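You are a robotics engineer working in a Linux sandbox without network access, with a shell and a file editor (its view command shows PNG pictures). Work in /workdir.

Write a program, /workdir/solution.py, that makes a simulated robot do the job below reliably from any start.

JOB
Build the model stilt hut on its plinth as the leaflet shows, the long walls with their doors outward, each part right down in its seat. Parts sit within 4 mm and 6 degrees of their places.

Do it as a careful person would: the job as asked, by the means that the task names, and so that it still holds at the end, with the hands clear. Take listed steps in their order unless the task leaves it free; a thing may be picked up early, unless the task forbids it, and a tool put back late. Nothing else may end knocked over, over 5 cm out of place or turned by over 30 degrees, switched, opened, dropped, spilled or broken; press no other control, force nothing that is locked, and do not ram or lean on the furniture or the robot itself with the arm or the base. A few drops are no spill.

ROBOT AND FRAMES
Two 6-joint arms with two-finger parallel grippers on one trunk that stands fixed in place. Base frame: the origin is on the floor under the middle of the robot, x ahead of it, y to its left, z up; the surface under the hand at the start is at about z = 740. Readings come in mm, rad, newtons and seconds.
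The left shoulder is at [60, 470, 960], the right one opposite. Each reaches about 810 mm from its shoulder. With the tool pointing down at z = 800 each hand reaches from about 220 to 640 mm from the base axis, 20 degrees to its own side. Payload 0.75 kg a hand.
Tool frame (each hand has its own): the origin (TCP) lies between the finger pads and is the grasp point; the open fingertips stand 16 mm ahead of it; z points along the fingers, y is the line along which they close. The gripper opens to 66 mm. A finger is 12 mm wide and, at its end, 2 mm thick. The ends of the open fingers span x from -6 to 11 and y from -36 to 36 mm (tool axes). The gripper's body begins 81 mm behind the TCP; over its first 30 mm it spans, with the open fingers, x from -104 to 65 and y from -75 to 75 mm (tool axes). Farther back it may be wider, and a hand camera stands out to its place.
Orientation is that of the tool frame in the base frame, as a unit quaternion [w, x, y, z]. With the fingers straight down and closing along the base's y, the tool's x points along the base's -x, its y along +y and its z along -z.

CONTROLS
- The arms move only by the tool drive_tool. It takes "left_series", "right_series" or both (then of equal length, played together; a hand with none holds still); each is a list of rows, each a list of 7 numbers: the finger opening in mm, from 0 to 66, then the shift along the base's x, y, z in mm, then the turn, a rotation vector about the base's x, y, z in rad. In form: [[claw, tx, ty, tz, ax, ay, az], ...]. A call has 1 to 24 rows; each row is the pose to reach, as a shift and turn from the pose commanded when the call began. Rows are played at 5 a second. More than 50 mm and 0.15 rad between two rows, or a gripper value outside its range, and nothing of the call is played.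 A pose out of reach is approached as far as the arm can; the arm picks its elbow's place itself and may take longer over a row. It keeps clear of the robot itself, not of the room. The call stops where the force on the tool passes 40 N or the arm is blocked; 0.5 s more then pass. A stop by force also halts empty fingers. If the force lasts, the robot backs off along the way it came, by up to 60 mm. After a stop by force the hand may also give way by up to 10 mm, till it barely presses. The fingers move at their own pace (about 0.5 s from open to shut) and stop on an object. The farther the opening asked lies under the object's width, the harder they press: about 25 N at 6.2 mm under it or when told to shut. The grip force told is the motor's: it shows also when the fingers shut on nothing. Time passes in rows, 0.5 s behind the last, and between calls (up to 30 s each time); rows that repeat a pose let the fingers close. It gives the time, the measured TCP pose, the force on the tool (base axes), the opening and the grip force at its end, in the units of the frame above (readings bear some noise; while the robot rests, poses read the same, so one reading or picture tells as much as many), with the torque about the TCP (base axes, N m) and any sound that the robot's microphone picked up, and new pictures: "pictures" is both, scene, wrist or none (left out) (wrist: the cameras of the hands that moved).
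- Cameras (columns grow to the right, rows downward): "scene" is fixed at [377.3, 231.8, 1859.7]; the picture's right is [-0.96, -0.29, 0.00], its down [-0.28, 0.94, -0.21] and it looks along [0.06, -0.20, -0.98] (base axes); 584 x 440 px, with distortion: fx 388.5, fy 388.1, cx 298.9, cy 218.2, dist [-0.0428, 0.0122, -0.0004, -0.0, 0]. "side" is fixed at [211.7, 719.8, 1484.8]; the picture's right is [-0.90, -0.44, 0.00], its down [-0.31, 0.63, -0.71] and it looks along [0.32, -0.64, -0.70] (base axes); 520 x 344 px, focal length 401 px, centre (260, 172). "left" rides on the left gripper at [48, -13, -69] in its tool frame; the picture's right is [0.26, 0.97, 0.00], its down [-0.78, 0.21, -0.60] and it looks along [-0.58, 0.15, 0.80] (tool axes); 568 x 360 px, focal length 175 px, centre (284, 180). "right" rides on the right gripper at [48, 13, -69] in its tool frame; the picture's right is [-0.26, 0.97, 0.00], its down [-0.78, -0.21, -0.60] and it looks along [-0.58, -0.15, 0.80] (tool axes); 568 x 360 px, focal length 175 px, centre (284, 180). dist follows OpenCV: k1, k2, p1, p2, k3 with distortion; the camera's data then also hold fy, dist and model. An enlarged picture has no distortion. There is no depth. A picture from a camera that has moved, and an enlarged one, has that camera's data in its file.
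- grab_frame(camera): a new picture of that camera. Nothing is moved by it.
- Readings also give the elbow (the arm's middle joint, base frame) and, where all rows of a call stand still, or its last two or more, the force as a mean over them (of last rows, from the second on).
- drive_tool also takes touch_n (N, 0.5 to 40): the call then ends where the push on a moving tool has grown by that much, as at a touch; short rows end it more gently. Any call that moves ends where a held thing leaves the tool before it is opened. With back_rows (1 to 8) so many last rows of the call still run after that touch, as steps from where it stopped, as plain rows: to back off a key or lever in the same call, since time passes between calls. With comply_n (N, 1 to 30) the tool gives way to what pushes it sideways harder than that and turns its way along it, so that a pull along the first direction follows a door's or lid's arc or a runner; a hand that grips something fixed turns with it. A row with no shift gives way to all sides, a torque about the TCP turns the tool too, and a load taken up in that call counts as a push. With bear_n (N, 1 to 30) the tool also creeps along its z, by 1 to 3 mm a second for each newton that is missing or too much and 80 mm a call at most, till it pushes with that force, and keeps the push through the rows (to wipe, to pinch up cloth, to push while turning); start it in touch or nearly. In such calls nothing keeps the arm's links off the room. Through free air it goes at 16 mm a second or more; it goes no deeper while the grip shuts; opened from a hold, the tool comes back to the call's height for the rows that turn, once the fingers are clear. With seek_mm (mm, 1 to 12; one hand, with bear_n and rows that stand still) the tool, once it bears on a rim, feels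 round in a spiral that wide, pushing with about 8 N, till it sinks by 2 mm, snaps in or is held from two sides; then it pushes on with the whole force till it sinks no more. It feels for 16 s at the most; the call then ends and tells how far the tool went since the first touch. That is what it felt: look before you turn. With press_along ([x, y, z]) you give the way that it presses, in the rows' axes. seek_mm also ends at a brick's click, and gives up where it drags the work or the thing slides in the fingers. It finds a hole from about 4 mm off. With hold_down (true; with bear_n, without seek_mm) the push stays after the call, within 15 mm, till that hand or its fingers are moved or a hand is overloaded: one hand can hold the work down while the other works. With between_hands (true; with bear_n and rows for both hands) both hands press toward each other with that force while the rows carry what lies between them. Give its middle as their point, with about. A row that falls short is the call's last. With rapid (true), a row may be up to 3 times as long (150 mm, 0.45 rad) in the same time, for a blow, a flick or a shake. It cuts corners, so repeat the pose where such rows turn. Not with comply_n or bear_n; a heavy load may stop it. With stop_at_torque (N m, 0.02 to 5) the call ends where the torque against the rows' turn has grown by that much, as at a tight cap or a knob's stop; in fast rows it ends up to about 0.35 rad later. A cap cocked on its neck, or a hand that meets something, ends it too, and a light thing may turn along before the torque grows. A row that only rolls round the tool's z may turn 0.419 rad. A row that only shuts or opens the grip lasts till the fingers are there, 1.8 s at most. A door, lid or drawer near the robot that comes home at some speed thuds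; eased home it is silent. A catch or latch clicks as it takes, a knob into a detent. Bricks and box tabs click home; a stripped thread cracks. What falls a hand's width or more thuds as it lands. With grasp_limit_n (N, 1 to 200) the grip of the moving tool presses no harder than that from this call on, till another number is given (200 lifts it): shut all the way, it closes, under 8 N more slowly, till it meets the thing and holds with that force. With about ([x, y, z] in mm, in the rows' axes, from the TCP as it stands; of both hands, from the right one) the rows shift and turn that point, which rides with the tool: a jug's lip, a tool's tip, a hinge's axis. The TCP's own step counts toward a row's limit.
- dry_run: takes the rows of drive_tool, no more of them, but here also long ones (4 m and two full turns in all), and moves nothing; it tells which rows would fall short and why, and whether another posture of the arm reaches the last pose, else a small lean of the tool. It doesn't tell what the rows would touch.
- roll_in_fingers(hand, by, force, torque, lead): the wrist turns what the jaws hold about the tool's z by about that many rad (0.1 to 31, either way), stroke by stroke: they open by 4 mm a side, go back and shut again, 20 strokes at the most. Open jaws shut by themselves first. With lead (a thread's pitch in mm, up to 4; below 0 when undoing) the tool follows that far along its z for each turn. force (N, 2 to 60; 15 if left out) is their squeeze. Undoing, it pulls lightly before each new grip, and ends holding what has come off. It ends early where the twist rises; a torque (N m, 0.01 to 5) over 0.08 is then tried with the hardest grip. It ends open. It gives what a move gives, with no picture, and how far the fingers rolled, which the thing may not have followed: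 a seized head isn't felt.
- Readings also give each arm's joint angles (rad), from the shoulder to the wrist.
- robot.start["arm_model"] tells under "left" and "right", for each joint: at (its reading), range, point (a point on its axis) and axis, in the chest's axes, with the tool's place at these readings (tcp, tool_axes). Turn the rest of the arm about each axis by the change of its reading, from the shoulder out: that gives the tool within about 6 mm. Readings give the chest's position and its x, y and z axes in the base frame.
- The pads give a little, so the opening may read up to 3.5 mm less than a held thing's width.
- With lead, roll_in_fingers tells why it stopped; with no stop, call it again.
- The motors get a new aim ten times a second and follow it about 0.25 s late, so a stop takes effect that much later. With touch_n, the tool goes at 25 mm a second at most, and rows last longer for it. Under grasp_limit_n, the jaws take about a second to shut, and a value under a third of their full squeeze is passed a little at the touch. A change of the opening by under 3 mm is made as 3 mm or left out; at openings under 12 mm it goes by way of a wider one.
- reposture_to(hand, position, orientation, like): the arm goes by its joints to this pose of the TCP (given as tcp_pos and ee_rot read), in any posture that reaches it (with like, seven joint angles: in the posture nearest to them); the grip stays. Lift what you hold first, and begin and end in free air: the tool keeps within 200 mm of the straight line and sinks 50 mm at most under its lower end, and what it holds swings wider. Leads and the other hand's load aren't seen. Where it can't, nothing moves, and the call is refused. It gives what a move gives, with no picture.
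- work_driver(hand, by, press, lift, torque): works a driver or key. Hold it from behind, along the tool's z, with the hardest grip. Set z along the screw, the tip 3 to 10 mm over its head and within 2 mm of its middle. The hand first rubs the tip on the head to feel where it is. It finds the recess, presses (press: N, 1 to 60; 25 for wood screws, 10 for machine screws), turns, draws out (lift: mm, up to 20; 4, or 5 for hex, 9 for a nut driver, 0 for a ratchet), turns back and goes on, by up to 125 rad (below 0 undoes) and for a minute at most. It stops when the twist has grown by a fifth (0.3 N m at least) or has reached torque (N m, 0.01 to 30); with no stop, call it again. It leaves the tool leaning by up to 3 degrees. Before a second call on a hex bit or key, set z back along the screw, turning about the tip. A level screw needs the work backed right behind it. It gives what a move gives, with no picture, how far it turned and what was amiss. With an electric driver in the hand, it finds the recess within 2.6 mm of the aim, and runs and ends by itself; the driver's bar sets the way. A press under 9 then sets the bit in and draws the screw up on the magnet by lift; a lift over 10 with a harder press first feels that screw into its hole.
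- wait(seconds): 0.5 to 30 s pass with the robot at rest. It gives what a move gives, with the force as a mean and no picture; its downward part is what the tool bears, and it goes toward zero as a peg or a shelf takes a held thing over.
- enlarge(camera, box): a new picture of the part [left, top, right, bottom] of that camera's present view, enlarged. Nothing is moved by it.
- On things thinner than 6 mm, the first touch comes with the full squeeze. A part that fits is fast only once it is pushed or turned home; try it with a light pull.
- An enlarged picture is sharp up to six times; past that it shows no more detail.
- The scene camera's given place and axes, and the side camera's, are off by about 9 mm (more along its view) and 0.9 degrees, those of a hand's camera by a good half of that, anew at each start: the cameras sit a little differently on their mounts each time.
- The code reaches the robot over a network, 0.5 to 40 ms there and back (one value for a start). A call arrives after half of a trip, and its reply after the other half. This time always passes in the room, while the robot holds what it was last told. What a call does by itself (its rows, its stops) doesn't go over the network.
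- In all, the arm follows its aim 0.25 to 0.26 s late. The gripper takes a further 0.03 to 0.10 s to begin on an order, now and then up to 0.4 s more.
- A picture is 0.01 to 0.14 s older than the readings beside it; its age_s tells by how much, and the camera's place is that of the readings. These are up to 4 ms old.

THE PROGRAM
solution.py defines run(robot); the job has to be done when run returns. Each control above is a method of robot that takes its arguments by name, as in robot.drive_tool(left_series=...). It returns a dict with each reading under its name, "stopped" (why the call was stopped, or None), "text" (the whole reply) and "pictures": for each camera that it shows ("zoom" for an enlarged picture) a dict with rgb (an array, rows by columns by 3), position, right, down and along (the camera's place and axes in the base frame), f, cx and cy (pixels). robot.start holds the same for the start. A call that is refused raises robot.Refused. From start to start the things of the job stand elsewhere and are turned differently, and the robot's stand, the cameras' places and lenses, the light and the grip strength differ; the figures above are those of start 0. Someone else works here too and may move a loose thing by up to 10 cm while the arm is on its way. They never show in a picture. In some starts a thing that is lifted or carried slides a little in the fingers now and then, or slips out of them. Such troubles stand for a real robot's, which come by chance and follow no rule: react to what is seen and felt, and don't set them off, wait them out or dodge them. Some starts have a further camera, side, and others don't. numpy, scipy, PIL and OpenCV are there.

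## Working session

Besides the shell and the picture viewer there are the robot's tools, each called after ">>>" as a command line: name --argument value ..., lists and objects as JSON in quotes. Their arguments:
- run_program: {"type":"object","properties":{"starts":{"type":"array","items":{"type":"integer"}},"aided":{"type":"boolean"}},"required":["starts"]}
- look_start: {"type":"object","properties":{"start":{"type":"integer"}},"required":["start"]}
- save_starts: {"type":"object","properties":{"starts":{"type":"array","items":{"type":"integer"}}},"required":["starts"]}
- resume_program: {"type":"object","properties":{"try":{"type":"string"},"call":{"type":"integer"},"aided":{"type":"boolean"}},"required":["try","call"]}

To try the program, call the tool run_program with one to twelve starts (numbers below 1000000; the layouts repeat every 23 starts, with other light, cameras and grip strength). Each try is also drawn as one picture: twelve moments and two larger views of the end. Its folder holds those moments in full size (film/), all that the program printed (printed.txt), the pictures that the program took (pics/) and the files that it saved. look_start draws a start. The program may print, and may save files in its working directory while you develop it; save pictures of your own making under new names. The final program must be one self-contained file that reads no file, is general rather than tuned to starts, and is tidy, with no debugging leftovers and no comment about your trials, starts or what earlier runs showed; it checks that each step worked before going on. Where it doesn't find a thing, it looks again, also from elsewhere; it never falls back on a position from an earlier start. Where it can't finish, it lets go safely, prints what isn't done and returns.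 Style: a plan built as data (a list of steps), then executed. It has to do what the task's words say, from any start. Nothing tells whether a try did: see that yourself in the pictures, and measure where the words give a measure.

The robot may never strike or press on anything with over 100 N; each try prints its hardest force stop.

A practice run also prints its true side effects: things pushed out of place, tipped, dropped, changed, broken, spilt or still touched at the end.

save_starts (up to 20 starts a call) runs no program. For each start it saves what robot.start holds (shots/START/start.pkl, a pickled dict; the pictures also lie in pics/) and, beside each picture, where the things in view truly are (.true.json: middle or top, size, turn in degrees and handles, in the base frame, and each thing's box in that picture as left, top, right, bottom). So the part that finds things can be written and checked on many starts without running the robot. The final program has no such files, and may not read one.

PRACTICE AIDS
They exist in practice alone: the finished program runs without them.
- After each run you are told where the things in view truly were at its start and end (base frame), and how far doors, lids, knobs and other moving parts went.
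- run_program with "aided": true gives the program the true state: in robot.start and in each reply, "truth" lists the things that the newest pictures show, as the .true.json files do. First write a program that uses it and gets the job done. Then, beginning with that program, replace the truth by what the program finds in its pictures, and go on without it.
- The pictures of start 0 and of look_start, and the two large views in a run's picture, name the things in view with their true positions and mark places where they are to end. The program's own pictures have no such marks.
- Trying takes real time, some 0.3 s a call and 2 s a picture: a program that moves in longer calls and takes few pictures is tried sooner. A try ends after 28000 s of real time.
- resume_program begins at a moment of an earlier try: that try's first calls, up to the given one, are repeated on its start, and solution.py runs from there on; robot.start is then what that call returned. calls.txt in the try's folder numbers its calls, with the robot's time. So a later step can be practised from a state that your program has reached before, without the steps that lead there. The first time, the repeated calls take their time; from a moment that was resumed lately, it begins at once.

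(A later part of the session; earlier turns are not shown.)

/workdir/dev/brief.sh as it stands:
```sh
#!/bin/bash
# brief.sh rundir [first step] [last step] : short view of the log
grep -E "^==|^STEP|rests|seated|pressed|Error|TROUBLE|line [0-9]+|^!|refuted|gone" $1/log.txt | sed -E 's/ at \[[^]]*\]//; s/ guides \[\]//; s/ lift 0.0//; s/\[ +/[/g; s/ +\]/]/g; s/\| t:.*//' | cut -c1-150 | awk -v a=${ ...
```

```bash
cd /workdir; bash dev/brief.sh runs/046_start65 3 | cut -c1-1500
```

```text
3 c49 |== examine boat [401.11 -510.96 740.] |== examine railing [679.82 -81.55 740.] | refuted |== examine railing [679.01 -172.99 771.8] | refuted |== examine railing [678.99 -172.74 771.8] |== search left ((480, 260, 960), 0, 0, 0) |== search left ((480, 260, 960), -90, 0, 0) |== examine end [327.68 -135.12 760.65] | refuted |== examine end [479.29 -352.32 760.65] | refuted |== examine flag [586.13 -585.82 746.94] | refuted |== search left ((400, 330, 960), 90, 0, 0) |== examine railing [777.47 495.85 771.8] |== search left ((330, 230, 1000), -40, 0, 180) |== search left ((470, 60, 1000), -60, 25, 90) |== examine end [321.53 -144.68 740.] | refuted |== examine flag [427.9 -466.85 746.94] | refuted |== search right ((480, 260, 960), 0, 0, 0) |== examine end [746.03 -327.58 760.65] | refuted |== examine flag [678.99 -325.49 746.94] | refuted |== search right ((480, 260, 960), -90, 0, 0) |== examine end [886.49 -327.59 760.65] |== examine flag [728.46 -324.89 746.86] | refuted |== search right ((400, 330, 960), 90, 0, 0) |== examine end [886.49 -327.59 760.65] |== examine flag [690.72 -320.45 746.94] | refuted |== search right ((330, 230, 1000), -40, 0, 180) |== examine end [886.49 -327.59 760.65]
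4 c177 |== RELAY wall right cost 3.61 tilt 0.0 t 513.4 | rests -0.08 |== RELAY flag right cost 3.73 tilt 0.0 t 571.1 | rests 0.09 |== RELAY roof right cost 3.88 tilt 12.0 t 615.6 | rests 0.42 |== RELAY end right cost 3.71 tilt 0.0 t 663.8 | rests -1.46 |== HAUL right cost 13.91 tilt 32.0 [39.9 -70.6 24.1] [-98.67 -35.91 0.] [540.41 -129.03 739.99] 97.42 | gone stilt [349.05 46.05 744.] 0.6 | gone railing [688.25 -167.02 771.8] 0.3 | gone railing [786.47 486.04 771.72] 0.16 | gone end [538.15 -352.65 739.5] 0.29 |== examine stilt [342.08 0.56 743.99] |== examine stilt [355.75 91.49 744.01] |== examine end [886.49 -327.59 760.65] |== examine flag [482.1 -463.56 740.] |== examine stilt [883.73 -624.53 746.91] |== search left ((480, 260, 960), 0, 0, 0) |== examine end [886.49 -327.59 760.65] |== examine stilt [883.73 -624.53 746.91] |== search left ((480, 260, 960), -90, 0, 0) |== examine end [886.49 -327.59 760.65] |== examine stilt [883.73 -624.53 746.91] |== examine end [537.71 -364.97 740.] |== search left ((400, 330, 960), 90, 0, 0) |== examine end [886.49 -327.59 760.65] |== examine stilt [883.73 -624.53 746.91] |== examine railing [772.7 495.51 771.8] |== search left ((330, 230, 1000), -40, 0, 180) |== examine end [886.49 -327.59 760.65] |== examine stilt [883.73 -624.53 746.91] |== search left ((470, 60, 1000), -60, 25, 90) |== examine end [886.49 -327.59 760.65] |== examine stilt [883.73 -624.53 746.91] |== search right ((480, 260, 960), 0, 0, 0) |== examine end [886.49 
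5 c453 |== ready back right stilt inf inf inf |== ready right end wall inf inf inf |== ready left railing 13.95 inf inf |== ready right railing 16.76 inf inf
6 c453 |== front left stilt right cost 0.61 tilt 0.0 t 986.5 | rests -0.16 seen [[0.7, 1.3, 0.4]] | seated 0.9 [-4.46 -2.08 -0.42 -1.71 3.33 -1.19] | seated 0.89 [-0.07 0.1 -0.16 0.07 0.02 0.]
7 c504 |== front right stilt right cost 0.76 tilt 12.0 t 1064.9 | rests 0.68 seen [[0.9, 0.1, 0.5]] | seated 0.95 [-0.04 0.07 -0.23 -0.12 -0.33 0.01]
8 c551 |== back left stilt right cost 1.18 tilt 23.0 t 1107.4 | rests -0.41 seen [[0.6, 0.2, -0.2]] | seated 0.91 [0.18 0.3 -0.13 0.04 0.1 -0.01]
9 c601 |== RELAY beam left cost 4.9 tilt 23.0 t 1161.1 | rests 0.2 |TROUBLE no part can be brought to the place of the back right stilt | gone end [531.8 -361.96 746.57] 0.16 | gone railing [778.8 497.65 773.25] -0.16 | gone railing [392.39 -420.67 771.8] 0.45 |== examine end [886.49 -327.59 760.65] |== examine flag [481.5 -463.42 740.] |== examine stilt [883.73 -624.53 746.91] |== search left ((480, 260, 960), 0, 0, 0) |== examine end [886.49 -327.59 760.65] |== examine stilt [883.73 -624.53 746.91] |== search left ((480, 260, 960), -90, 0, 0) |== examine end [886.49 -327.59 760.65] |== examine stilt [883.73 -624.53 746.91] |== examine end [423.94 -567.74 760.65] | refuted |== search left ((400, 330, 960), 90, 0, 0) |== examine end [886.49 -327.59 760.65] |== examine stilt [883.73 -624.53 746.91] |== examine railing [771.26 493.08 771.8] | refuted |== search left ((330, 230, 1000), -40, 0, 180) |== examine end [886.49 -327.59 760.65] |== examine stilt [883.73 -624.53 746.91] |== examine railing [537.04 495.78 748.64] | refuted |== search left ((470, 60, 1000), -60, 25, 90) |== examine end [886.49 -327.59 760.65] |== examine stilt [883.73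 -624.53 746.91] |== examine railing [685.76 -107.15 771.8] |== search right ((480, 260, 960), 0, 0, 0) |== examine end [886.49 -327.59 760.65] |== examine stilt [883.73 -624.53 746.91] |== examine end [846.69 -346.07 760.65] | refuted |== search right ((480, 260, 960), -90, 0, 0) |== examine end [886.49 -327.59 760.65] |== examine stilt [883
10 c999 |== RELAY beam left cost 5.16 tilt 12.0 t 2341.4 | rests -0.72 |== left beam right cost 0.93 tilt 12.0 t 2381.5 | rests -0.45 seen [[1.2, -2.2, -0.2], [0.9, -2.2, -0.3]] | seated 0.98 [0.15 0.34 0.12 -0.04 0.12 0.17]
11 c1079 |== RELAY beam left cost 5.42 tilt 23.0 t 2421.8 | rests 0.25 |== right beam right cost 1.07 tilt 12.0 t 2467.5 | rests -0.21 seen [[-2.5, 3.9, 0.1], [-2.8, 3.9, -0.4]] | seated 0.96 [-0.12 -0.21 0.03 0.08 -0.58 0.11]
12 c1165 |== front deck board left cost 4.64 tilt 51.0 t 2511.1 | rests 7.4 seen [[0.7, 0.3, 16.9], [1.3, 0.3, 6.6]] lift 0.24 | rests 1.22 seen [[1.1, 0.2, 2.1], [1.1, 0.6, 0.5]] lift 0.77 | seated 0.86 [0.15 0.34 0.62 0.15 -0.2 -0.02]
13 c1236 |== back deck board left cost 6.02 tilt 40.0 t 2574.2 | rests 10.9 seen [[0.2, 0.0, 12.6], [0.2, -0.2, 11.0]] lift 10.69 | seated 0.95 [0.4 0.13 0.09 0.32 -0.22 0.28]
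14 c1285 |== front long wall right cost 0.48 tilt 0.0 t 2635.4 | rests 1.79 seen [[0.5, -1.4, 1.6], [0.5, -0.9, 2.3]] | seated 0.65 [-0.07 0.25 1.14 -0.96 -0.37 -0.11]
15 c1326 |== back long wall right cost 0.5 tilt 12.0 t 2670.4 | rests 0.37 seen [[-0.2, 0.0, -0.3], [-0.2, 0.2, -0.4]] | seated 0.87 [-0.08 -0.4 0.09 0.46 -0.01 -0.24]
16 c1377 |TROUBLE no part can be brought to the place of the left end wall | gone railing [784.06 485.36 771.04] 0.04 | gone railing [381.03 -416.44 740.] 0.43 |== examine end [886.97 -326.79 760.65] |== search left ((480, 260, 960), 0, 0, 0) |== examine end [886.97 -326.79 760.65] |== search left ((480, 260, 960), -90, 0, 0) |== examine end [886.97 -326.79 760.65] |== search left ((400, 330, 960), 90, 0, 0) |== search left ((330, 230, 1000), -40, 0, 180) |== search left ((470, 60, 1000), -60, 25, 90) |== examine end [886.97 -326.79 760.65] |== examine railing [626.29 -508.64 771.8] |== search right ((480, 260, 960), 0, 0, 0) |== examine end [886.97 -326.79 760.65] |== examine end [785.27 -335.95 760.65] | refuted |== search right ((480, 260, 960), -90, 0, 0) |== examine end [886.97 -326.79 760.65] |== examine end [784.96 -319.91 760.65] | refuted |== search right ((400, 330, 960), 90, 0, 0) |== examine end [886.97 -326.79 760.65] |== search right ((330, 230, 1000), -40, 0, 180) |== examine end [886.97 -326.79 760.65] |== search right ((470, 60, 1000), -60, 25, 90) |== examine end [886.97 -326.79 760.65] |TROUBLE no part can be brought to the place of the left end wall | gone railing [624.2 -495.06 774.61] 0.62 | gone railing [381.48 -416.39 740.] 0.47 |== examine end [886.97 -326.79 760.65] |TROUBLE no part can be brought to the place of the left end wall |== examine end [886.97 -326.79 760.65] |TROUBLE no part can be brought to the place of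 the left end wall |== examine end
```

```bash
cd /workdir; for s in 51 52 54; do echo; echo "#### $s"; bash dev/brief.sh runs/046_start$s 3 | grep -E "TROUBLE|RELAY|HAUL|!|inspect|seated.*seated|rests.*rests" | cut -c1-1100; done
```

```text
#### 51
5 c59 |== ready back long wall 8.64 5.5 inf |== RELAY wall right cost 5.5 tilt 0.0 t 102.4 | rests -0.17 |== ready right roof half 8.03 5.49 3.59 |== RELAY roof right cost 5.49 tilt 32.0 t 163.5 | rests 1.02
12 c426 |== back deck board left cost 5.0 tilt 51.0 t 475.8 |TROUBLE there is no room to seat the back deck board as it is held |== examine deck [554.31 276.38 740.] |== back deck board left cost 5.06 tilt 51.0 t 537.7 | rests 0.49 seen [[0.5, 0.2, 0.8], [0.5, 1.2, 1.5]] | seated 0.74 [0.38 0.58 0.5 -0.11 -0.19 0.17]
16 c671 |== RELAY end right cost 5.78 tilt 12.0 t 711.7 | rests -0.45 |== left end wall left cost 1.97 tilt 32.0 t 754.0 | rests 0.33 seen [[0.5, -0.8, -0.4], [-0.4, -0.8, 0.1]] | seated 0.97 [-0.3 0.03 0.07 -0.5 -0.06 -0.11]
18 c802 |== RELAY railing right cost 7.63 tilt 23.0 t 836.2 | rests -0.01 |== left railing left cost 2.12 tilt 23.0 t 895.9 | rests 2.71 seen [[0.2, -0.0, 3.0], [0.2, -0.0, 2.4]] | seated 0.93 [0.15 -0.24 0.07 -0.2 -0.62 -0.11]
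22 c1012 |== RELAY stairs left cost 5.9 tilt 32.0 t 1070.6 |TROUBLE the fingers don't hold the stairs |== RELAY stairs left cost 5.99 tilt 32.0 t 1101.6 |TROUBLE the fingers don't hold the stairs |== RELAY stairs left cost 5.95 tilt 32.0 t 1130.0 | rests -0.52 |== stairs left cost 0.83 tilt 23.0 t 1170.5 | rests 0.95 seen [[0.8, 0.7, 1.2]] | seated 0.84 [0.62 0.77 -0.29 -0.53 -0.34 -0.09]
26 c1248 |== inspect left railing | seated 0.88 [0.29 -0.23 0.85 0.19 0.33 -0.56] |== inspect right railing | seated 0.87 [0.01 -0.37 0.19 0.3 0.23 -0.62] |== inspect left roof half | seated 0.68 [0.42 -0.71 0.18 -0.37 -0.46 0.33] |== inspect right roof half | seated 0.63 [-0.82 -0.01 0.8 -0.02 0.65 1.04] |== inspect boat | seated 0.8 [0.55 -0.51 -0.23 0.88 -0.42 0.36] |== inspect stairs | seated 0.81 [0.44 0.94 -0.34 -0.27 -0.35 -0.36] |== inspect flagpole | seated 0.87 [-0.1 -0.01 -0.07 0.12 -0.19 0.08]

#### 52
4 c58 |== RELAY beam left cost 4.37 tilt 12.0 t 100.6 | rests 0.51 |== HAUL right cost 7.04 tilt 23.0 [-24.6 -42.7 24.1] [-39.47 -14.36 0.] [527.99 -15.94 740.01] -93.2
8 c238 |== front right stilt left cost 2.22 tilt 40.0 t 290.0 | rests -0.53 seen [[0.9, -1.5, -0.6]] | seated 0.94 [0.3 -0.24 -0.17 0.42 0.15 -0.07] |== suspect back left stilt | seated 0.94 [0.4 -0.26 -0.32 0.53 -0.01 0.06]
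10 c338 |== RELAY beam left cost 5.54 tilt 12.0 t 378.0 | rests -0.53 |== right beam right cost 1.47 tilt 23.0 t 414.5 | rests 0.22 seen [[0.7, -1.2, 0.2], [-0.1, -1.2, 0.1]] | seated 0.94 [0.12 -0.6 0.36 0.29 -0.07 0.22]
11 c421 |== left beam left cost 2.06 tilt 40.0 t 458.9 |TROUBLE the beam isn't where it was | gone beam [445.85 335.94 740.] -0.99 |== left beam left cost 2.13 tilt 32.0 t 471.4 | rests 0.23 seen [[1.9, 2.1, -0.5], [1.4, 2.1, 0.6]] | seated 0.97 [-0.02 -0.75 0.07 0.06 -0.17 0.03]
12 c483 |== back deck board left cost 4.21 tilt 51.0 t 523.4 | rests 3.81 seen [[-1.0, -0.1, 1.4], [-0.6, -1.1, 9.2]] | rests 0.81 seen [[-0.9, -0.6, 0.3], [-0.9, -0.6, 0.6]] | seated 0.75 [-0.52 -0.25 0.17 -0.14 -0.21 -0.11]
22 c951 |== RELAY stairs left cost 5.69 tilt 12.0 t 980.3 | rests 0.39 |== stairs left cost 1.46 tilt 23.0 t 1013.3 | rests 0.64 seen [[0.5, 0.6, 0.6]] | seated 0.8 [0.01 0.22 -0.33 0.31 0.21 0.25]
24 c1081 |== flagpole left cost 0.84 tilt 0.0 t 1109.5 |! call 1091 drive_tool 'stopped in row 1 (left hand): the force on the tool passed its limit at 48 N (the readings are from after the stop); the comma |TROUBLE the left hand was stopped on its way |== flagpole left cost 1.0 tilt 0.0 t 1122.5 |! call 1114 drive_tool 'stopped in row 1 (left hand): the force on the tool passed its limit at 46 N (the readings are from after the stop); the comma |TROUBLE the left hand was stopped on its way |== flagpole left cost 1.05 tilt 0.0 t 1139.2 |! call 1137 drive_tool 'stopped in row 1 (left hand): the force on the tool passed its limit at 46 N (the readings are from after the stop); the comma |TROUBLE the left hand was stopped on its way |== flagpole left cost 0.85 tilt 0.0 t 1155.8 |! call 1160 drive_tool 'stopped in row 1 (left hand): the force on the tool passed its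 limit at 46 N (the readings are from after the stop); the comma |TROUBLE the left hand was stopped on its way |== flagpole left cost 0.92 tilt 12.0 t 1172.5 | rests -0.87 seen [[-1.0, 0.3, -0.5]] | seated 0.83 [-0.2 0.64 -0.12
26 c1224 |== inspect left railing | seated 0.81 [0.09 0.05 0.65 0.25 -0.16 -0.42] |== inspect right railing | seated 0.85 [-0.24 -0.08 -0.14 -0.37 0.66 0.27] |== inspect left roof half | seated 0.78 [0.47 -0.46 0.31 -0.07 0.13 -0.18] |== inspect right roof half | seated 0.68 [0.54 -0.32 0.83 -0.05 -0.4 -0.08] |== inspect boat | seated 0.71 [-0.28 0.45 -0.49 0.41 0.01 0.32] |== inspect stairs | seated 0.81 [0.22 0.88 -0.28 -0.1 -0.06 -0.25] |== inspect flagpole | seated 0.86 [0.15 0.56 -0.03 0.04 -0.11 0.77]

#### 54
5 c59 |== ready back deck board 8.18 9.25 4.3 |== ready front deck board 8.77 6.5 4.41 |== RELAY deck left cost 6.5 tilt 23.0 t 94.2 | rests 0.34 |== ready front deck board 8.78 inf 4.82
11 c332 |== RELAY beam left cost 5.98 tilt 12.0 t 367.1 | rests -0.31 |== right beam right cost 1.37 tilt 23.0 t 404.8 | rests 0.34 seen [[1.7, -2.4, 0.2], [1.0, -2.4, 0.0]] | seated 0.91 [-0.2 -0.39 0.3 0.23 -0.26 0.39]
13 c468 |== RELAY deck left cost 8.7 tilt 12.0 t 493.9 | rests -0.45 |== front deck board right cost 3.15 tilt 12.0 t 529.7 | rests 9.5 seen [[-0.1, 0.7, 8.3], [-0.1, 0.1, 9.9]] lift 10.02 | seated 0.96 [-0.25 0.26 -0.28 -0.11 -0.01 0.19]
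15 c593 |== front long wall right cost 0.81 tilt 23.0 t 615.7 | rests 0.65 seen [[-1.6, 1.6, 1.8], [-1.6, 1.5, 1.4]] | seated 0.93 [-0.03 0.1 0.79 0.35 0.32 -0.14] |== suspect back long wall | seated 0.79 [0.08 0.19 0.1 0.36 0.03 -0.27]
22 c926 |== RELAY stairs left cost 5.75 tilt 23.0 t 947.8 | rests -0.18 |== stairs right cost 0.95 tilt 23.0 t 986.6 | rests 0.69 seen [[-1.3, -0.5, 1.6]] lift 0.11 | seated 0.85 [-0.26 0.31 1.07 0.08 -0.07 -0.24]
26 c1097 |== inspect left railing | seated 0.95 [-0.12 -0.26 0.03 0.21 0.19 -0.12] |== inspect right railing | seated 0.91 [-0.45 0.49 0.28 0.33 -0.51 0.35] |== inspect left roof half | seated 0.86 [0.05 0.27 0.62 0.27 -0.09 -0.14] |== inspect right roof half | seated 0.74 [0.1 -0.21 0.42 -0.15 0.23 0.17] |== inspect boat | seated 0.84 [-0.34 -0.14 0.55 1.42 0.52 0.63] |== inspect stairs | seated 0.85 [0.32 0.83 0.81 0.5 0.65 -0.31] |== inspect flagpole | seated 0.86 [-0.03 -0.17 0.33 0.19 0.04 0.17]
```

```bash
cd /workdir; for s in 51 52 54 65; do stat -c '%y %n' runs/046_start$s/ck00.pkl runs/046_start$s/log.txt; done; head -60 runs/046_start65/log.txt | cut -c1-330; ls runs/046_start65/fits | head -20
```

```text
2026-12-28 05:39:57.845427040 +0000 runs/046_start51/ck00.pkl
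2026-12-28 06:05:22.269482756 +0000 runs/046_start51/log.txt
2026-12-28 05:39:57.893427042 +0000 runs/046_start52/ck00.pkl
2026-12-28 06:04:45.245481403 +0000 runs/046_start52/log.txt
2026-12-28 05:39:57.621427032 +0000 runs/046_start54/ck00.pkl
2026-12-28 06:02:47.261477091 +0000 runs/046_start54/log.txt
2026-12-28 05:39:57.977427045 +0000 runs/046_start65/ck00.pkl
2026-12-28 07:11:31.873627842 +0000 runs/046_start65/log.txt
STEP 0 er_the_table call 0
plinth [(np.float64(1.53), 534, -121, 740, 0), (np.float64(0.19), 558, -140, 740, 0), (np.float64(0.18), 520, -116, 740, 0)]
rack [(np.float64(1.7), 341, 54, 740, 0), (np.float64(0.44), 892, -509, 740, 0), (np.float64(0.43), 892, -556, 740, 0)]
leaflet [(3.49, 681.0, -100.0), (3.62, 697.0, -101.0), (3.38, 683.0, -98.0), (3.45, 675.0, -110.0), (3.37, 671.0, -103.0)]
stilt [(np.float64(1.53), 339, 6, 744, 1), (np.float64(1.48), 332, -40, 744, 1), (np.float64(1.39), 346, 51, 744, 1), (np.float64(1.28), 353, 96, 744, 1), (np.float64(0.07), 360, 142, 744, 2)]
deck [(np.float64(1.53), 498, 180, 740, 0), (np.float64(1.42), 561, 364, 740, 0), (np.float64(0.81), 904, -528, 740, 0), (np.float64(0.76), 903, -439, 740, 0)]
roof [(np.float64(1.94), 592, -398, 740, 0), (np.float64(1.93), 592, -398, 740, 0), (np.float64(1.9), 605, -290, 740, 0), (np.float64(1.9), 605, -290, 740, 0)]
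beam [(np.float64(1.72), 479, 88, 740, 0), (np.float64(1.65), 467, 40, 740, 0), (np.float64(0.87), 503, 89, 740, 0), (np.float64(0.85), 451, 37, 740, 0)]
wall [(np.float64(1.74), 433, -317, 740, 0), (np.float64(1.43), 336, -295, 740, 0), (np.float64(1.25), 336, -295, 740, 0), (np.float64(1.16), 433, -317, 740, 0)]
stairs [(np.float64(1.54), 663, 206, 740, 0), (np.float64(0.79), 808, 525, 740, 0), (np.float64(0.78), 891, -583, 740, 0)]
boat [(np.float64(1.2), 400, -507, 740, 0)]
railing [(np.float64(1.19), 678, -78, 740, 0), (np.float64(0.99), 679, -131, 740, 0), (np.float64(0.66), 598, -324, 740, 0), (np.float64(0.57), 680, -125, 740, 0)]
railing [(np.float64(0.66), 598, -324, 740, 0), (np.float64(0.27), 685, -171, 740, 0), (np.float64(0.19), 683, -231, 740, 0)]
end [(np.float64(0.6), 676, -192, 740, 0), (np.float64(0.46), 679, -192, 740, 0), (np.float64(0.45), 641, -365, 740, 0), (np.float64(0.4), 561, -340, 740, 0)]
flag [(np.float64(0.52), 676, -151, 740, 0), (np.float64(0.44), 559, -253, 740, 0), (np.float64(0.29), 557, -352, 740, 0)]
  #1 survey t54
STEP 1 and_truly_is call 14
  #2 fingers t68
  #3 fingers t69
  #4 room t71
room 7 0.59 [ 4.09 -9.38 -7.28 -0.02  1.22  2.32]
  #5 room t75
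room 0 0.83 [0.08 2.53 1.98 0.49 0.3  0.34]
  #6 room t80
room 0 0.93 [ 0.25 -3.65 -1.15 -0.59  0.26  0.41]
  #7 room t84
room 0 0.81 [-0.07 -1.35  0.15 -0.12  0.07  0.08]
  #8 room t87
room 0 0.85 [ 0.29  0.12 -0.94  0.01  0.04  0.  ]
STEP 2 and_truly_is call 31
  #9 fingers t91
  #10 fingers t92
  #11 room t94
room 0 0.77 [-0.46 -0.61 -3.34  1.78  2.24  0.59]
  #12 room t96
room 0 0.82 [-1.17 -2.93 -1.06 -0.53 -0.47 -0.07]
  #13 room t101
room 0 0.9 [ 1.48 -2.44 -0.39 -0.06 -0.36 -0.06]
  #14 room t105
room 0 0.84 [ 0.74 -1.31 -0.37 -0.34  0.04 -0.1 ]
  #15 room t108
room 0 0.87 [-0.19 -1.15 -0.27 -0.15 -0.    0.02]
STEP 3 ll_the_parts call 49
  plinth 1.6 [-0.07 -0.04 -0.   -0.    0.    0.02]
railing [(np.float64(0.82), 874, 294, 772, 180), (np.float64(0.82), 874, 294, 772, 180), (np.float64(0.52), 563, -429, 795, 90)]
end [(np.float64(0.7), 593, -437, 805, 90), (np.float64(0.69), 593, -437, 805, 90), (np.float64(0.65), 575, -435, 740, 0), (np.float64(0.62), 549, -415, 805, 90)]
flag [(np.float64(0.83), 874, 263, 747, 90), (np.float64(0.63), 874, 286, 747, 90), (np.float64(0.57), 676, -152, 740, 0)]
  #16 review t178
== examine boat [ 401.11 -510.96  740.  ]
  alone 0.95 [ 0.1  -0.93  0.    0.01  0.    0.66]
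  #17 look t194
  each []
  look boat [  0.95 344.4 ] vote 0.72 all [  0.84 145.48] bias [ 0.23  0.14  0.13  0.03  0.05 -0.06] sd [0.93 0.92 0.05 0.05 0.05 0.34]
== examine railing [679.82 -81.55 740.  ]
  alone 0.33 [-1.45 -4.72 -0.    0.   -0.01 -0.14]
  alone 0.52 [-0.7  -4.25  0.39  1.87 -9.04  0.54]
  #18 look t197
  each []
  look railing [  0.52 189.  ] vote -0.17 all [ 1. 87.] bias [ 0.12  0.17  0.15 -0.02  0.03 -0.  ] sd [1.   1.25 2.1  2.36 0.55 0.75]
  refuted
001_survey.jpg
002_fingers.jpg
003_fingers.jpg
004_room.jpg
005_room.jpg
006_room.jpg
007_room.jpg
008_room.jpg
009_fingers.jpg
010_fingers.jpg
011_room.jpg
012_room.jpg
013_room.jpg
014_room.jpg
015_room.jpg
016_review.jpg
017_look.jpg
018_look.jpg
019_review.jpg
020_look.jpg
```

```bash
cd /workdir; cat dev/m5_find.py; cat dev/m2_solid.py | head -60
```

```text
from m3_kit import *
from m4_vision import *
# ---------------------------------------------------------------- finding things in a picture


def camera_pose(picture):
    axes = np.array([picture["right"], picture["down"], picture["along"]]).T
    return pose(picture["position"], Rotation.from_matrix(axes).as_matrix())


def stitch(whole, tiles):
    """One large picture from enlarged parts of a view, all as bright as the whole view."""
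    f = max(tile["f"] for tile in tiles)
    spans = [(np.array([[0, 0], t["rgb"].shape[1::-1]]) - (t["cx"], t["cy"])) * f / t["f"] for t in tiles]
    low, high = np.floor(np.min(spans, (0, 1))), np.ceil(np.max(spans, (0, 1)))
    size = tuple(int(n) for n in high - low)

    def lay(picture, layer):
        scale = f / picture["f"]
        shift = -low - 0.5 - scale * (np.array([picture["cx"], picture["cy"]]) - 0.5)
        return cv2.warpAffine(layer, np.c_[scale * np.eye(2), shift], size, flags=cv2.INTER_CUBIC)

    guide = lay(whole, whole["rgb"])
    rgb, best = guide.copy(), np.zeros(size[::-1], np.uint8)
    for tile in tiles:
        rows, columns = np.indices(tile["rgb"].shape[:2])
        depth = np.minimum(np.minimum(rows, rows[::-1]), np.minimum(columns, columns[:, ::-1]))
        laid, inner = lay(tile, tile["rgb"]), lay(tile, np.clip(depth - 2, 0, 255).astype(np.uint8))
        fair = (inner > 0) & (guide[..., 1] > 40)
        gain = np.median(guide[fair][::7] / (laid[fair][::7] + 0.5), axis=0) if fair.any() else 1.0
        rgb[inner > best] = np.clip(laid[inner > best] * gain, 0, 255)
        best = np.maximum(best, inner)
    return dict(rgb=rgb, f=f, cx=-low[0], cy=-low[1])


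def tint_of(colour):
    """Redness, blueness and brightness, as logarithms."""
    log = np.log(np.asarray(colour, np.float32) + DARK_LEVEL)
    return np.stack([log[..., 0] - log[..., 1], log[..., 2] - log[..., 1], log[..., 1]], -1)


def misfit(gap, width, shade, shine):
    """The squared size of a difference of tints, where so much shade and shine cost nothing."""
    too_far = np.maximum(0, np.maximum(gap[..., 2] - shine, -gap[..., 2] - shade))
    return (gap[..., 0] ** 2 + gap[..., 1] ** 2) / width ** 2 + (too_far / 0.06) ** 2


def hue_vote(shot, body, others):
    """From -1 to 1: whether the pixels that a body would cover have its hue rather than that of what lies behind it."""
    others = [other for other in others if other is not body]
    columns, rows = np.mgrid[3:shot.size[0]:6, 3:shot.size[1]:6].reshape(2, -1)
    with_it, without = (Hits(shot, bodies, np.c_[columns, rows]) for bodies in ([body] + others, others))
    colours = cv2.blur(shot.rgb, (3, 3))[rows, columns]
    seen, own, behind = (tint_of(c)[:, :2] for c in (colours, PALETTE[with_it.material], PALETTE[without.material]))
    fair = (colours.max(1) > 45) & (colours.max(1) < 250) & with_it.drawn
    rest = fair & (with_it.body > 0)
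    seen = seen - (np.median((seen - own)[rest], axis=0) if rest.any() else 0)
    telling = fair & (with_it.body == 0) & (without.material != UNKNOWN) & (np.linalg.norm(own - behind, axis=1) > 0.2)
    votes = np.sign(np.square(seen - behind).sum(1) - np.square(seen - own).sum(1))[telling]
    return votes.sum() / (len(votes) + 40)


class Tints:
    """How much each pixel of a shot looks like each material, from -1 to 1, judged against the table's colour."""

    def __init__(self, shot, distance):
        self.shot, self.distance, self.maps = shot, distance, {}
        self.step = max(1, round(1.6 * shot.f / distance))
        tint = tint_of(cv2.resize(shot.rgb, None, fx=1 / self.step, fy=1 / self.step, interpolation=cv2.INTER_AREA))
        spots = shot.project([(x, y, TABLE_Z) for x in range(320, 800, 10) for y in range(-520, 520, 10)])
        cells = self.cells(spots[shot.holds(spots, 4)], tint.shape)
        v, u = np.indices(tint.shape[:2], np.float32) / tint.shape[1] - 0.4
        terms = np.stack([np.ones_like(u), u, v, u * u, u * v, v * v], -1)
        samples, at, trend = tint[cells], terms[cells], np.zeros((6, 3))
        greyish = (abs(samples[:, :2] - tint_of(PALETTE[0])[:2]).max(1) < 0.13) & (samples[:, 2] > 4.3)
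        level = np.median(samples[greyish], axis=0) if greyish.any() else tint_of(PALETTE[0])
        for width in (0.05, 0.035, 0.025, 0.02):
            weight = np.exp(-0.5 * np.square((samples - level - at @ trend) / (width, width, 4 * width)).sum(1))[:, None]
            trend = np.linalg.solve(at.T @ (weight * at) + 0.1 * np.eye(6), at.T @ (weight * (samples - level)))
        self.tint = tint - level - terms @ trend.astype(np.float32)
        self.unlike_table = misfit(self.tint, 0.025, 0.6, 0.05)
        self.open = np.ones(tint.shape[:2], np.float32)
        self.maps[MATERIALS.index("white")] = self.maps[MATERIALS.index("shaded")] = self.whiteness()

    def cells(self, pixels, shape):
        cells = np.rint((pixels + 0.5) / self.step - 0.5).astype(int)
        return np.clip(cells[..., 1], 0, shape[0] - 1), np.clip(cells[..., 0], 0, shape[1] - 1)

    def whiteness(self):
        """White is brighter than the table or, in the shade, warmer than the table's shadows."""
        red, blue, bright = self.tint.transpose(2, 0, 1)
        apart = (red - blue + np.where(bright > 0, 0.6, 0.14) * bright - 0.04) / 0.035
        plain = np.minimum((0.3 - (red - blue) - 0.3 * np.maximum(bright, 0)) / 0.05, (0.12 - abs(red + blue + 0.02)) / 0.04)
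        return np.clip(np.minimum(np.maximum(apart, -0.6), np.minimum(plain, (bright + 0.9) / 0.2)), -1, 1)

    def likeness(self, material):
        if material not in self.maps:
            own = tint_of(PALETTE[material]) - tint_of(PALETTE[0])
            unlike = misfit(self.tint - own, 0.05 + 0.2 * norm(own[:2]), 0.75, 0.2 if PALETTE[material, 1] > 100 else 0.4)
            self.maps[material] = np.clip(np.minimum(1.2 - unlike / 4, (self.unlike_table - unlike - 1) / 3), -1, 1)
        return self.maps[material]

    def cover(self, bodies, table):
        """Leaves out the pixels that these bodies account for, and trusts those off the table by half."""
        shown, eye = np.zeros(self.open.shape, np.uint8), inverse(self.shot.frame.world)
        solids = [(apply(body.world, solid.corners), solid.material) for body in bodies for solid in body.shape.solids]
        for corners, material in sorted(solids, key=lambda item: item[0][:, 2].max()):
            corners = apply(eye, corners)
            if corners[:, 2].min() > 5:
                cells = np.rint((self.shot.pixels(corners) + 0.5) / self.step - 0.5).astype(np.int32)
                cv2.fillConvexPoly(shown, cv2.convexHull(cells), material)
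        pixels = (np.indices(shown.shape)[::-1].reshape(2, -1).T + 0.5) * self.step - 0.5
        ground = apply(inverse(table.world), self.shot.on_level(pixels, TABLE_Z))
        self.open[:] = np.where((abs(ground) < table.shape.high + 5).all(1), 1, 0.5).reshape(shown.shape)
        for material in np.unique(shown[shown > 0]):
            there = shown == material
            zone = cv2.dilate(there.astype(np.uint8), np.ones((3, 3))) > 0
            usual = np.median(self.tint[there], axis=0)
            width = max(0.04, 2.5 * np.median(np.linalg.norm((self.tint[there] - usual)[:, :2], axis=1)))
            novel = np.clip(misfit(self.tint[zone] - usual, width, 0.8, 0.45) / 3 - 1, 0, 1)
            self.open[zone] = np.minimum(self.open[zone], novel * (MATERIALS[material] not in ("paper", "black")))

    def read(self, materials, pixels):
        """Likeness at pixels (tries x points x 2) to the material of each point; 0 where nothing can be told."""
        rows, columns = self.cells(pixels, self.tint.shape)
        out = np.zeros(rows.shape, np.float32)
        for material in np.unique(materials):
            some = materials == material
            out[:, some] = self.likeness(material)[rows[:, some], columns[:, some]]
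        return out * self.open[rows, columns] * self.shot.holds(pixels)

    def table_pose(self):
        """The pose of the table top, from the near side of the largest patch of its colour."""
        bare = cv2.morphologyEx((self.unlike_table < 3).astype(np.uint8), cv2.MORPH_OPEN, np.ones((3, 3)))
        _, labels, stats, _ = cv2.connectedComponentsWithStats(bare, connectivity=4)
        rows, columns = np.nonzero(labels == 1 + stats[1:, cv2.CC_STAT_AREA].argmax())
        points = self.shot.on_level((np.c_[columns, rows] + 0.5) * self.step - 0.5, TABLE_Z)
        yaw = (cv2.minAreaRect(points[:, :2].astype(np.float32))[2] * DEG + math.pi / 4) % (math.pi / 2) - math.pi / 4

        def rim(axis, outermost):
            flat = points @ rot_z(yaw)
            strips = flat[:, 1 - axis] // 40
            return np.array([strip[outermost(strip[:, axis])] for strip in (flat[strips == s] for s in np.unique(strips))])

        near = rim(0, np.argmin)
        runs = near[len(near) // 3:] - near[:-(len(near) // 3)]
        yaw -= np.median(np.arctan2(runs[:, 0], runs[:, 1]))
        middle = np.mean([np.median(rim(1, outermost)[:, 1]) for outermost in (np.argmin, np.argmax)])
        return upright(0, 0, TABLE_Z, yaw) @ pose((np.median(rim(0, np.argmin)[:, 0]) + SHAPES["table"].high[0], middle, 0))


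class Stamp:
    """The pixels that a body covers in a shot and those just round it, with their materials."""

    def __init__(self, shot, body, others=(), count=500):
        self.anchor = shot.project(apply(body.world, body.shape.core))
        corners = shot.project(apply(body.world, body.shape.corners))
        low, high = corners.min(0), corners.max(0)
        pitch = math.sqrt(cv2.contourArea(cv2.convexHull(corners.astype(np.float32))) / count * 2.5) + 1e-3
        pitch = max(pitch, (high - low).max() / 60)
        grid = np.stack(np.meshgrid(*(np.arange(a - 2.2 * pitch, b + 2.2 * pitch, pitch) for a, b in zip(low, high))), -1)
        pixels = grid.reshape(-1, 2)
        alone = Hits(shot, [body], pixels)
        hits = Hits(shot, [body] + [o for o in others if o is not body], pixels) if others else alone
        inside = (hits.body == 0) & (shot.holds(pixels) if others else True)
        self.in_view = inside.sum() / ((alone.body == 0).sum() + 1e-9)
        self.materials = hits.material[inside]
        counts = np.bincount(self.materials, minlength=1)
        self.main, self.weights = counts.argmax(), 1 / np.sqrt(counts[self.materials] + 0.1 * counts.max())
        round_it = cv2.dilate(inside.reshape(grid.shape[:2]).astype(np.uint8), np.ones((3, 3))).ravel() > 0
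        self.inner, self.outer = pixels[inside] - self.anchor, pixels[round_it & (hits.material <= 0)] - self.anchor

    def scores(self, tints, anchors):
        """How well the colours fit with the body's middle at these pixels."""
        inner = tints.read(self.materials, anchors[:, None] + self.inner)
        outer = tints.read(np.full(len(self.outer), self.main), anchors[:, None] + self.outer)
        return inner @ self.weights / (self.weights.sum() + 1e-9) - np.maximum(outer, 0).sum(1) / (len(self.outer) + 1e-9)


def likely_poses(tints, kind, rests, spots, count):
    """The poses whose colours fit best, of a thing in any of these resting poses over any of these points."""
    shot, shape, found = tints.shot, SHAPES[kind], []
    promise = cv2.dilate(cv2.blur(tints.likeness(shape.solids[0].material) * tints.open, (3, 3)), np.ones((11, 11)))
    for rest in rests:
        middle = apply(rest, shape.core)
        points = spots + (0, 0, middle[2] - TABLE_Z)
        anchors = shot.project(points)
        hopeful = (promise[tints.cells(anchors, promise.shape)] > 0.4) & shot.holds(anchors)
        points, anchors = points[hopeful], anchors[hopeful]
        blocks = np.unique(points // (tints.distance / 8.5), axis=0, return_inverse=True)[1].ravel()
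        turns = int(np.clip(1.25 * np.linalg.norm((apply(rest, shape.corners) - middle)[:, :2], axis=1).max(), 16, 48)) // 4 * 4
        needed = turns // 2 if kind in TWOFOLD and rest[2, 2] > 0.99 else turns
        for block, turn in itertools.product(np.unique(blocks), range(needed)):
            rows = np.flatnonzero(blocks == block)
            centred = upright(0, 0, 0, 2 * math.pi * turn / turns) @ shifted(rest, -middle)
            stamp = Stamp(shot, Body(kind, shape, shifted(centred, points[rows].mean(0))), count=250)
            scores = stamp.scores(tints, anchors[rows])
            found += [(scores[i], shifted(centred, points[rows[i]])) for i in np.argsort(-scores)[:12] if scores[i] > 0.1]
    found.sort(key=lambda item: -item[0])
    kept = []
    for score, place in found:
        rivals = [other for other in kept if norm(apply(other, shape.core) - apply(place, shape.core)) < 0.4 * shape.radius]
        if len(rivals) < 4 and all(norm(other[:3, :3] - place[:3, :3]) > 0.7 for other in rivals):
            kept.append(place)
            if len(kept) == count:
                break
    return kept
from m1_math import *
# ---------------------------------------------------------------- shapes

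COLOURS = dict(
    table=(165, 172, 176), sand=(210, 186, 139), water=(121, 172, 190), peg=(201, 163, 115),
    dark=(77, 60, 51), deck=(186, 145, 95), rack=(172, 128, 90), wall=(128, 90, 65),
    rib=(160, 120, 80), white=(237, 234, 232), red=(167, 79, 54), blue=(62, 115, 160),
    green=(55, 125, 70), pane=(70, 80, 92), frame=(150, 62, 58), hole=(48, 38, 26), black=(30, 29, 30),
    paper=(190, 187, 180), shaded=(160, 158, 156))
MATERIALS = list(COLOURS)
UNKNOWN = -1


class Solid:
    """A convex body skinned over rings of corners; of a round one only the outline shows."""

    def __init__(self, rings, material, round_=False, paint=False, drawn=True):
        rings = np.asarray(rings, float)
        k, n = rings.shape[:2]
        self.corners = rings.reshape(-1, 3)
        self.material, self.paint, self.round = MATERIALS.index(material), paint, round_
        self.middle = self.corners.mean(0)
        self.radius = np.linalg.norm(self.corners - self.middle, axis=1).max()
        after = np.roll(rings, -1, axis=1)
        sides = np.cross(after[1:] - rings[:-1], rings[1:] - after[:-1]).reshape(-1, 3)
        caps = [np.cross(rings[i], after[i]).sum(0) for i in (0, -1)]
        anchors = np.vstack([(rings[1:] + rings[:-1] + after[1:] + after[:-1]).reshape(-1, 3) / 4,
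                             rings[0].mean(0), rings[-1].mean(0)])
        normals = unit(np.vstack([sides, caps]))
        self.normals = normals * np.sign(((anchors - self.middle) * normals).sum(1))[:, None]
        self.offsets = (self.normals * anchors).sum(1)
        bottom, top, edges = (k - 1) * n, (k - 1) * n + 1, []
        for i, j in itertools.product(range(k), range(n)):
            below = bottom if i == 0 else (i - 1) * n + j
            above = top if i == k - 1 else i * n + j
            if not paint:
                edges.append((rings[i, j], after[i, j], below, above, round_ and 0 < i < k - 1))
                if i < k - 1:
                    edges.append((rings[i, j], rings[i + 1, j], i * n + (j - 1) % n, above, round_))
            elif i == k - 1:
                edges.append((rings[i, j], after[i, j], top, top, False))
        self.edges = [(a, b, self.normals[f], self.normals[g], soft) for a, b, f, g, soft in edges if drawn]


def ring(outline, z):
    return [(x, y, z) for x, y in outline]


def rectangle(x0, x1, y0, y1):
    return [(x0, y0), (x1, y0), (x1, y1), (x0, y1)]


def circle(x, y, diameter, sides=20):
    angles = (np.arange(sides) + 0.5) * 2 * math.pi / sides
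    radius = diameter / (1 + math.cos(math.pi / sides))
    return np.c_[x + radius * np.cos(angles), y + radius * np.sin(angles)]


def box(x0, x1, y0, y1, z0, z1, material, **kind):
    outline = rectangle(x0, x1, y0, y1)
```

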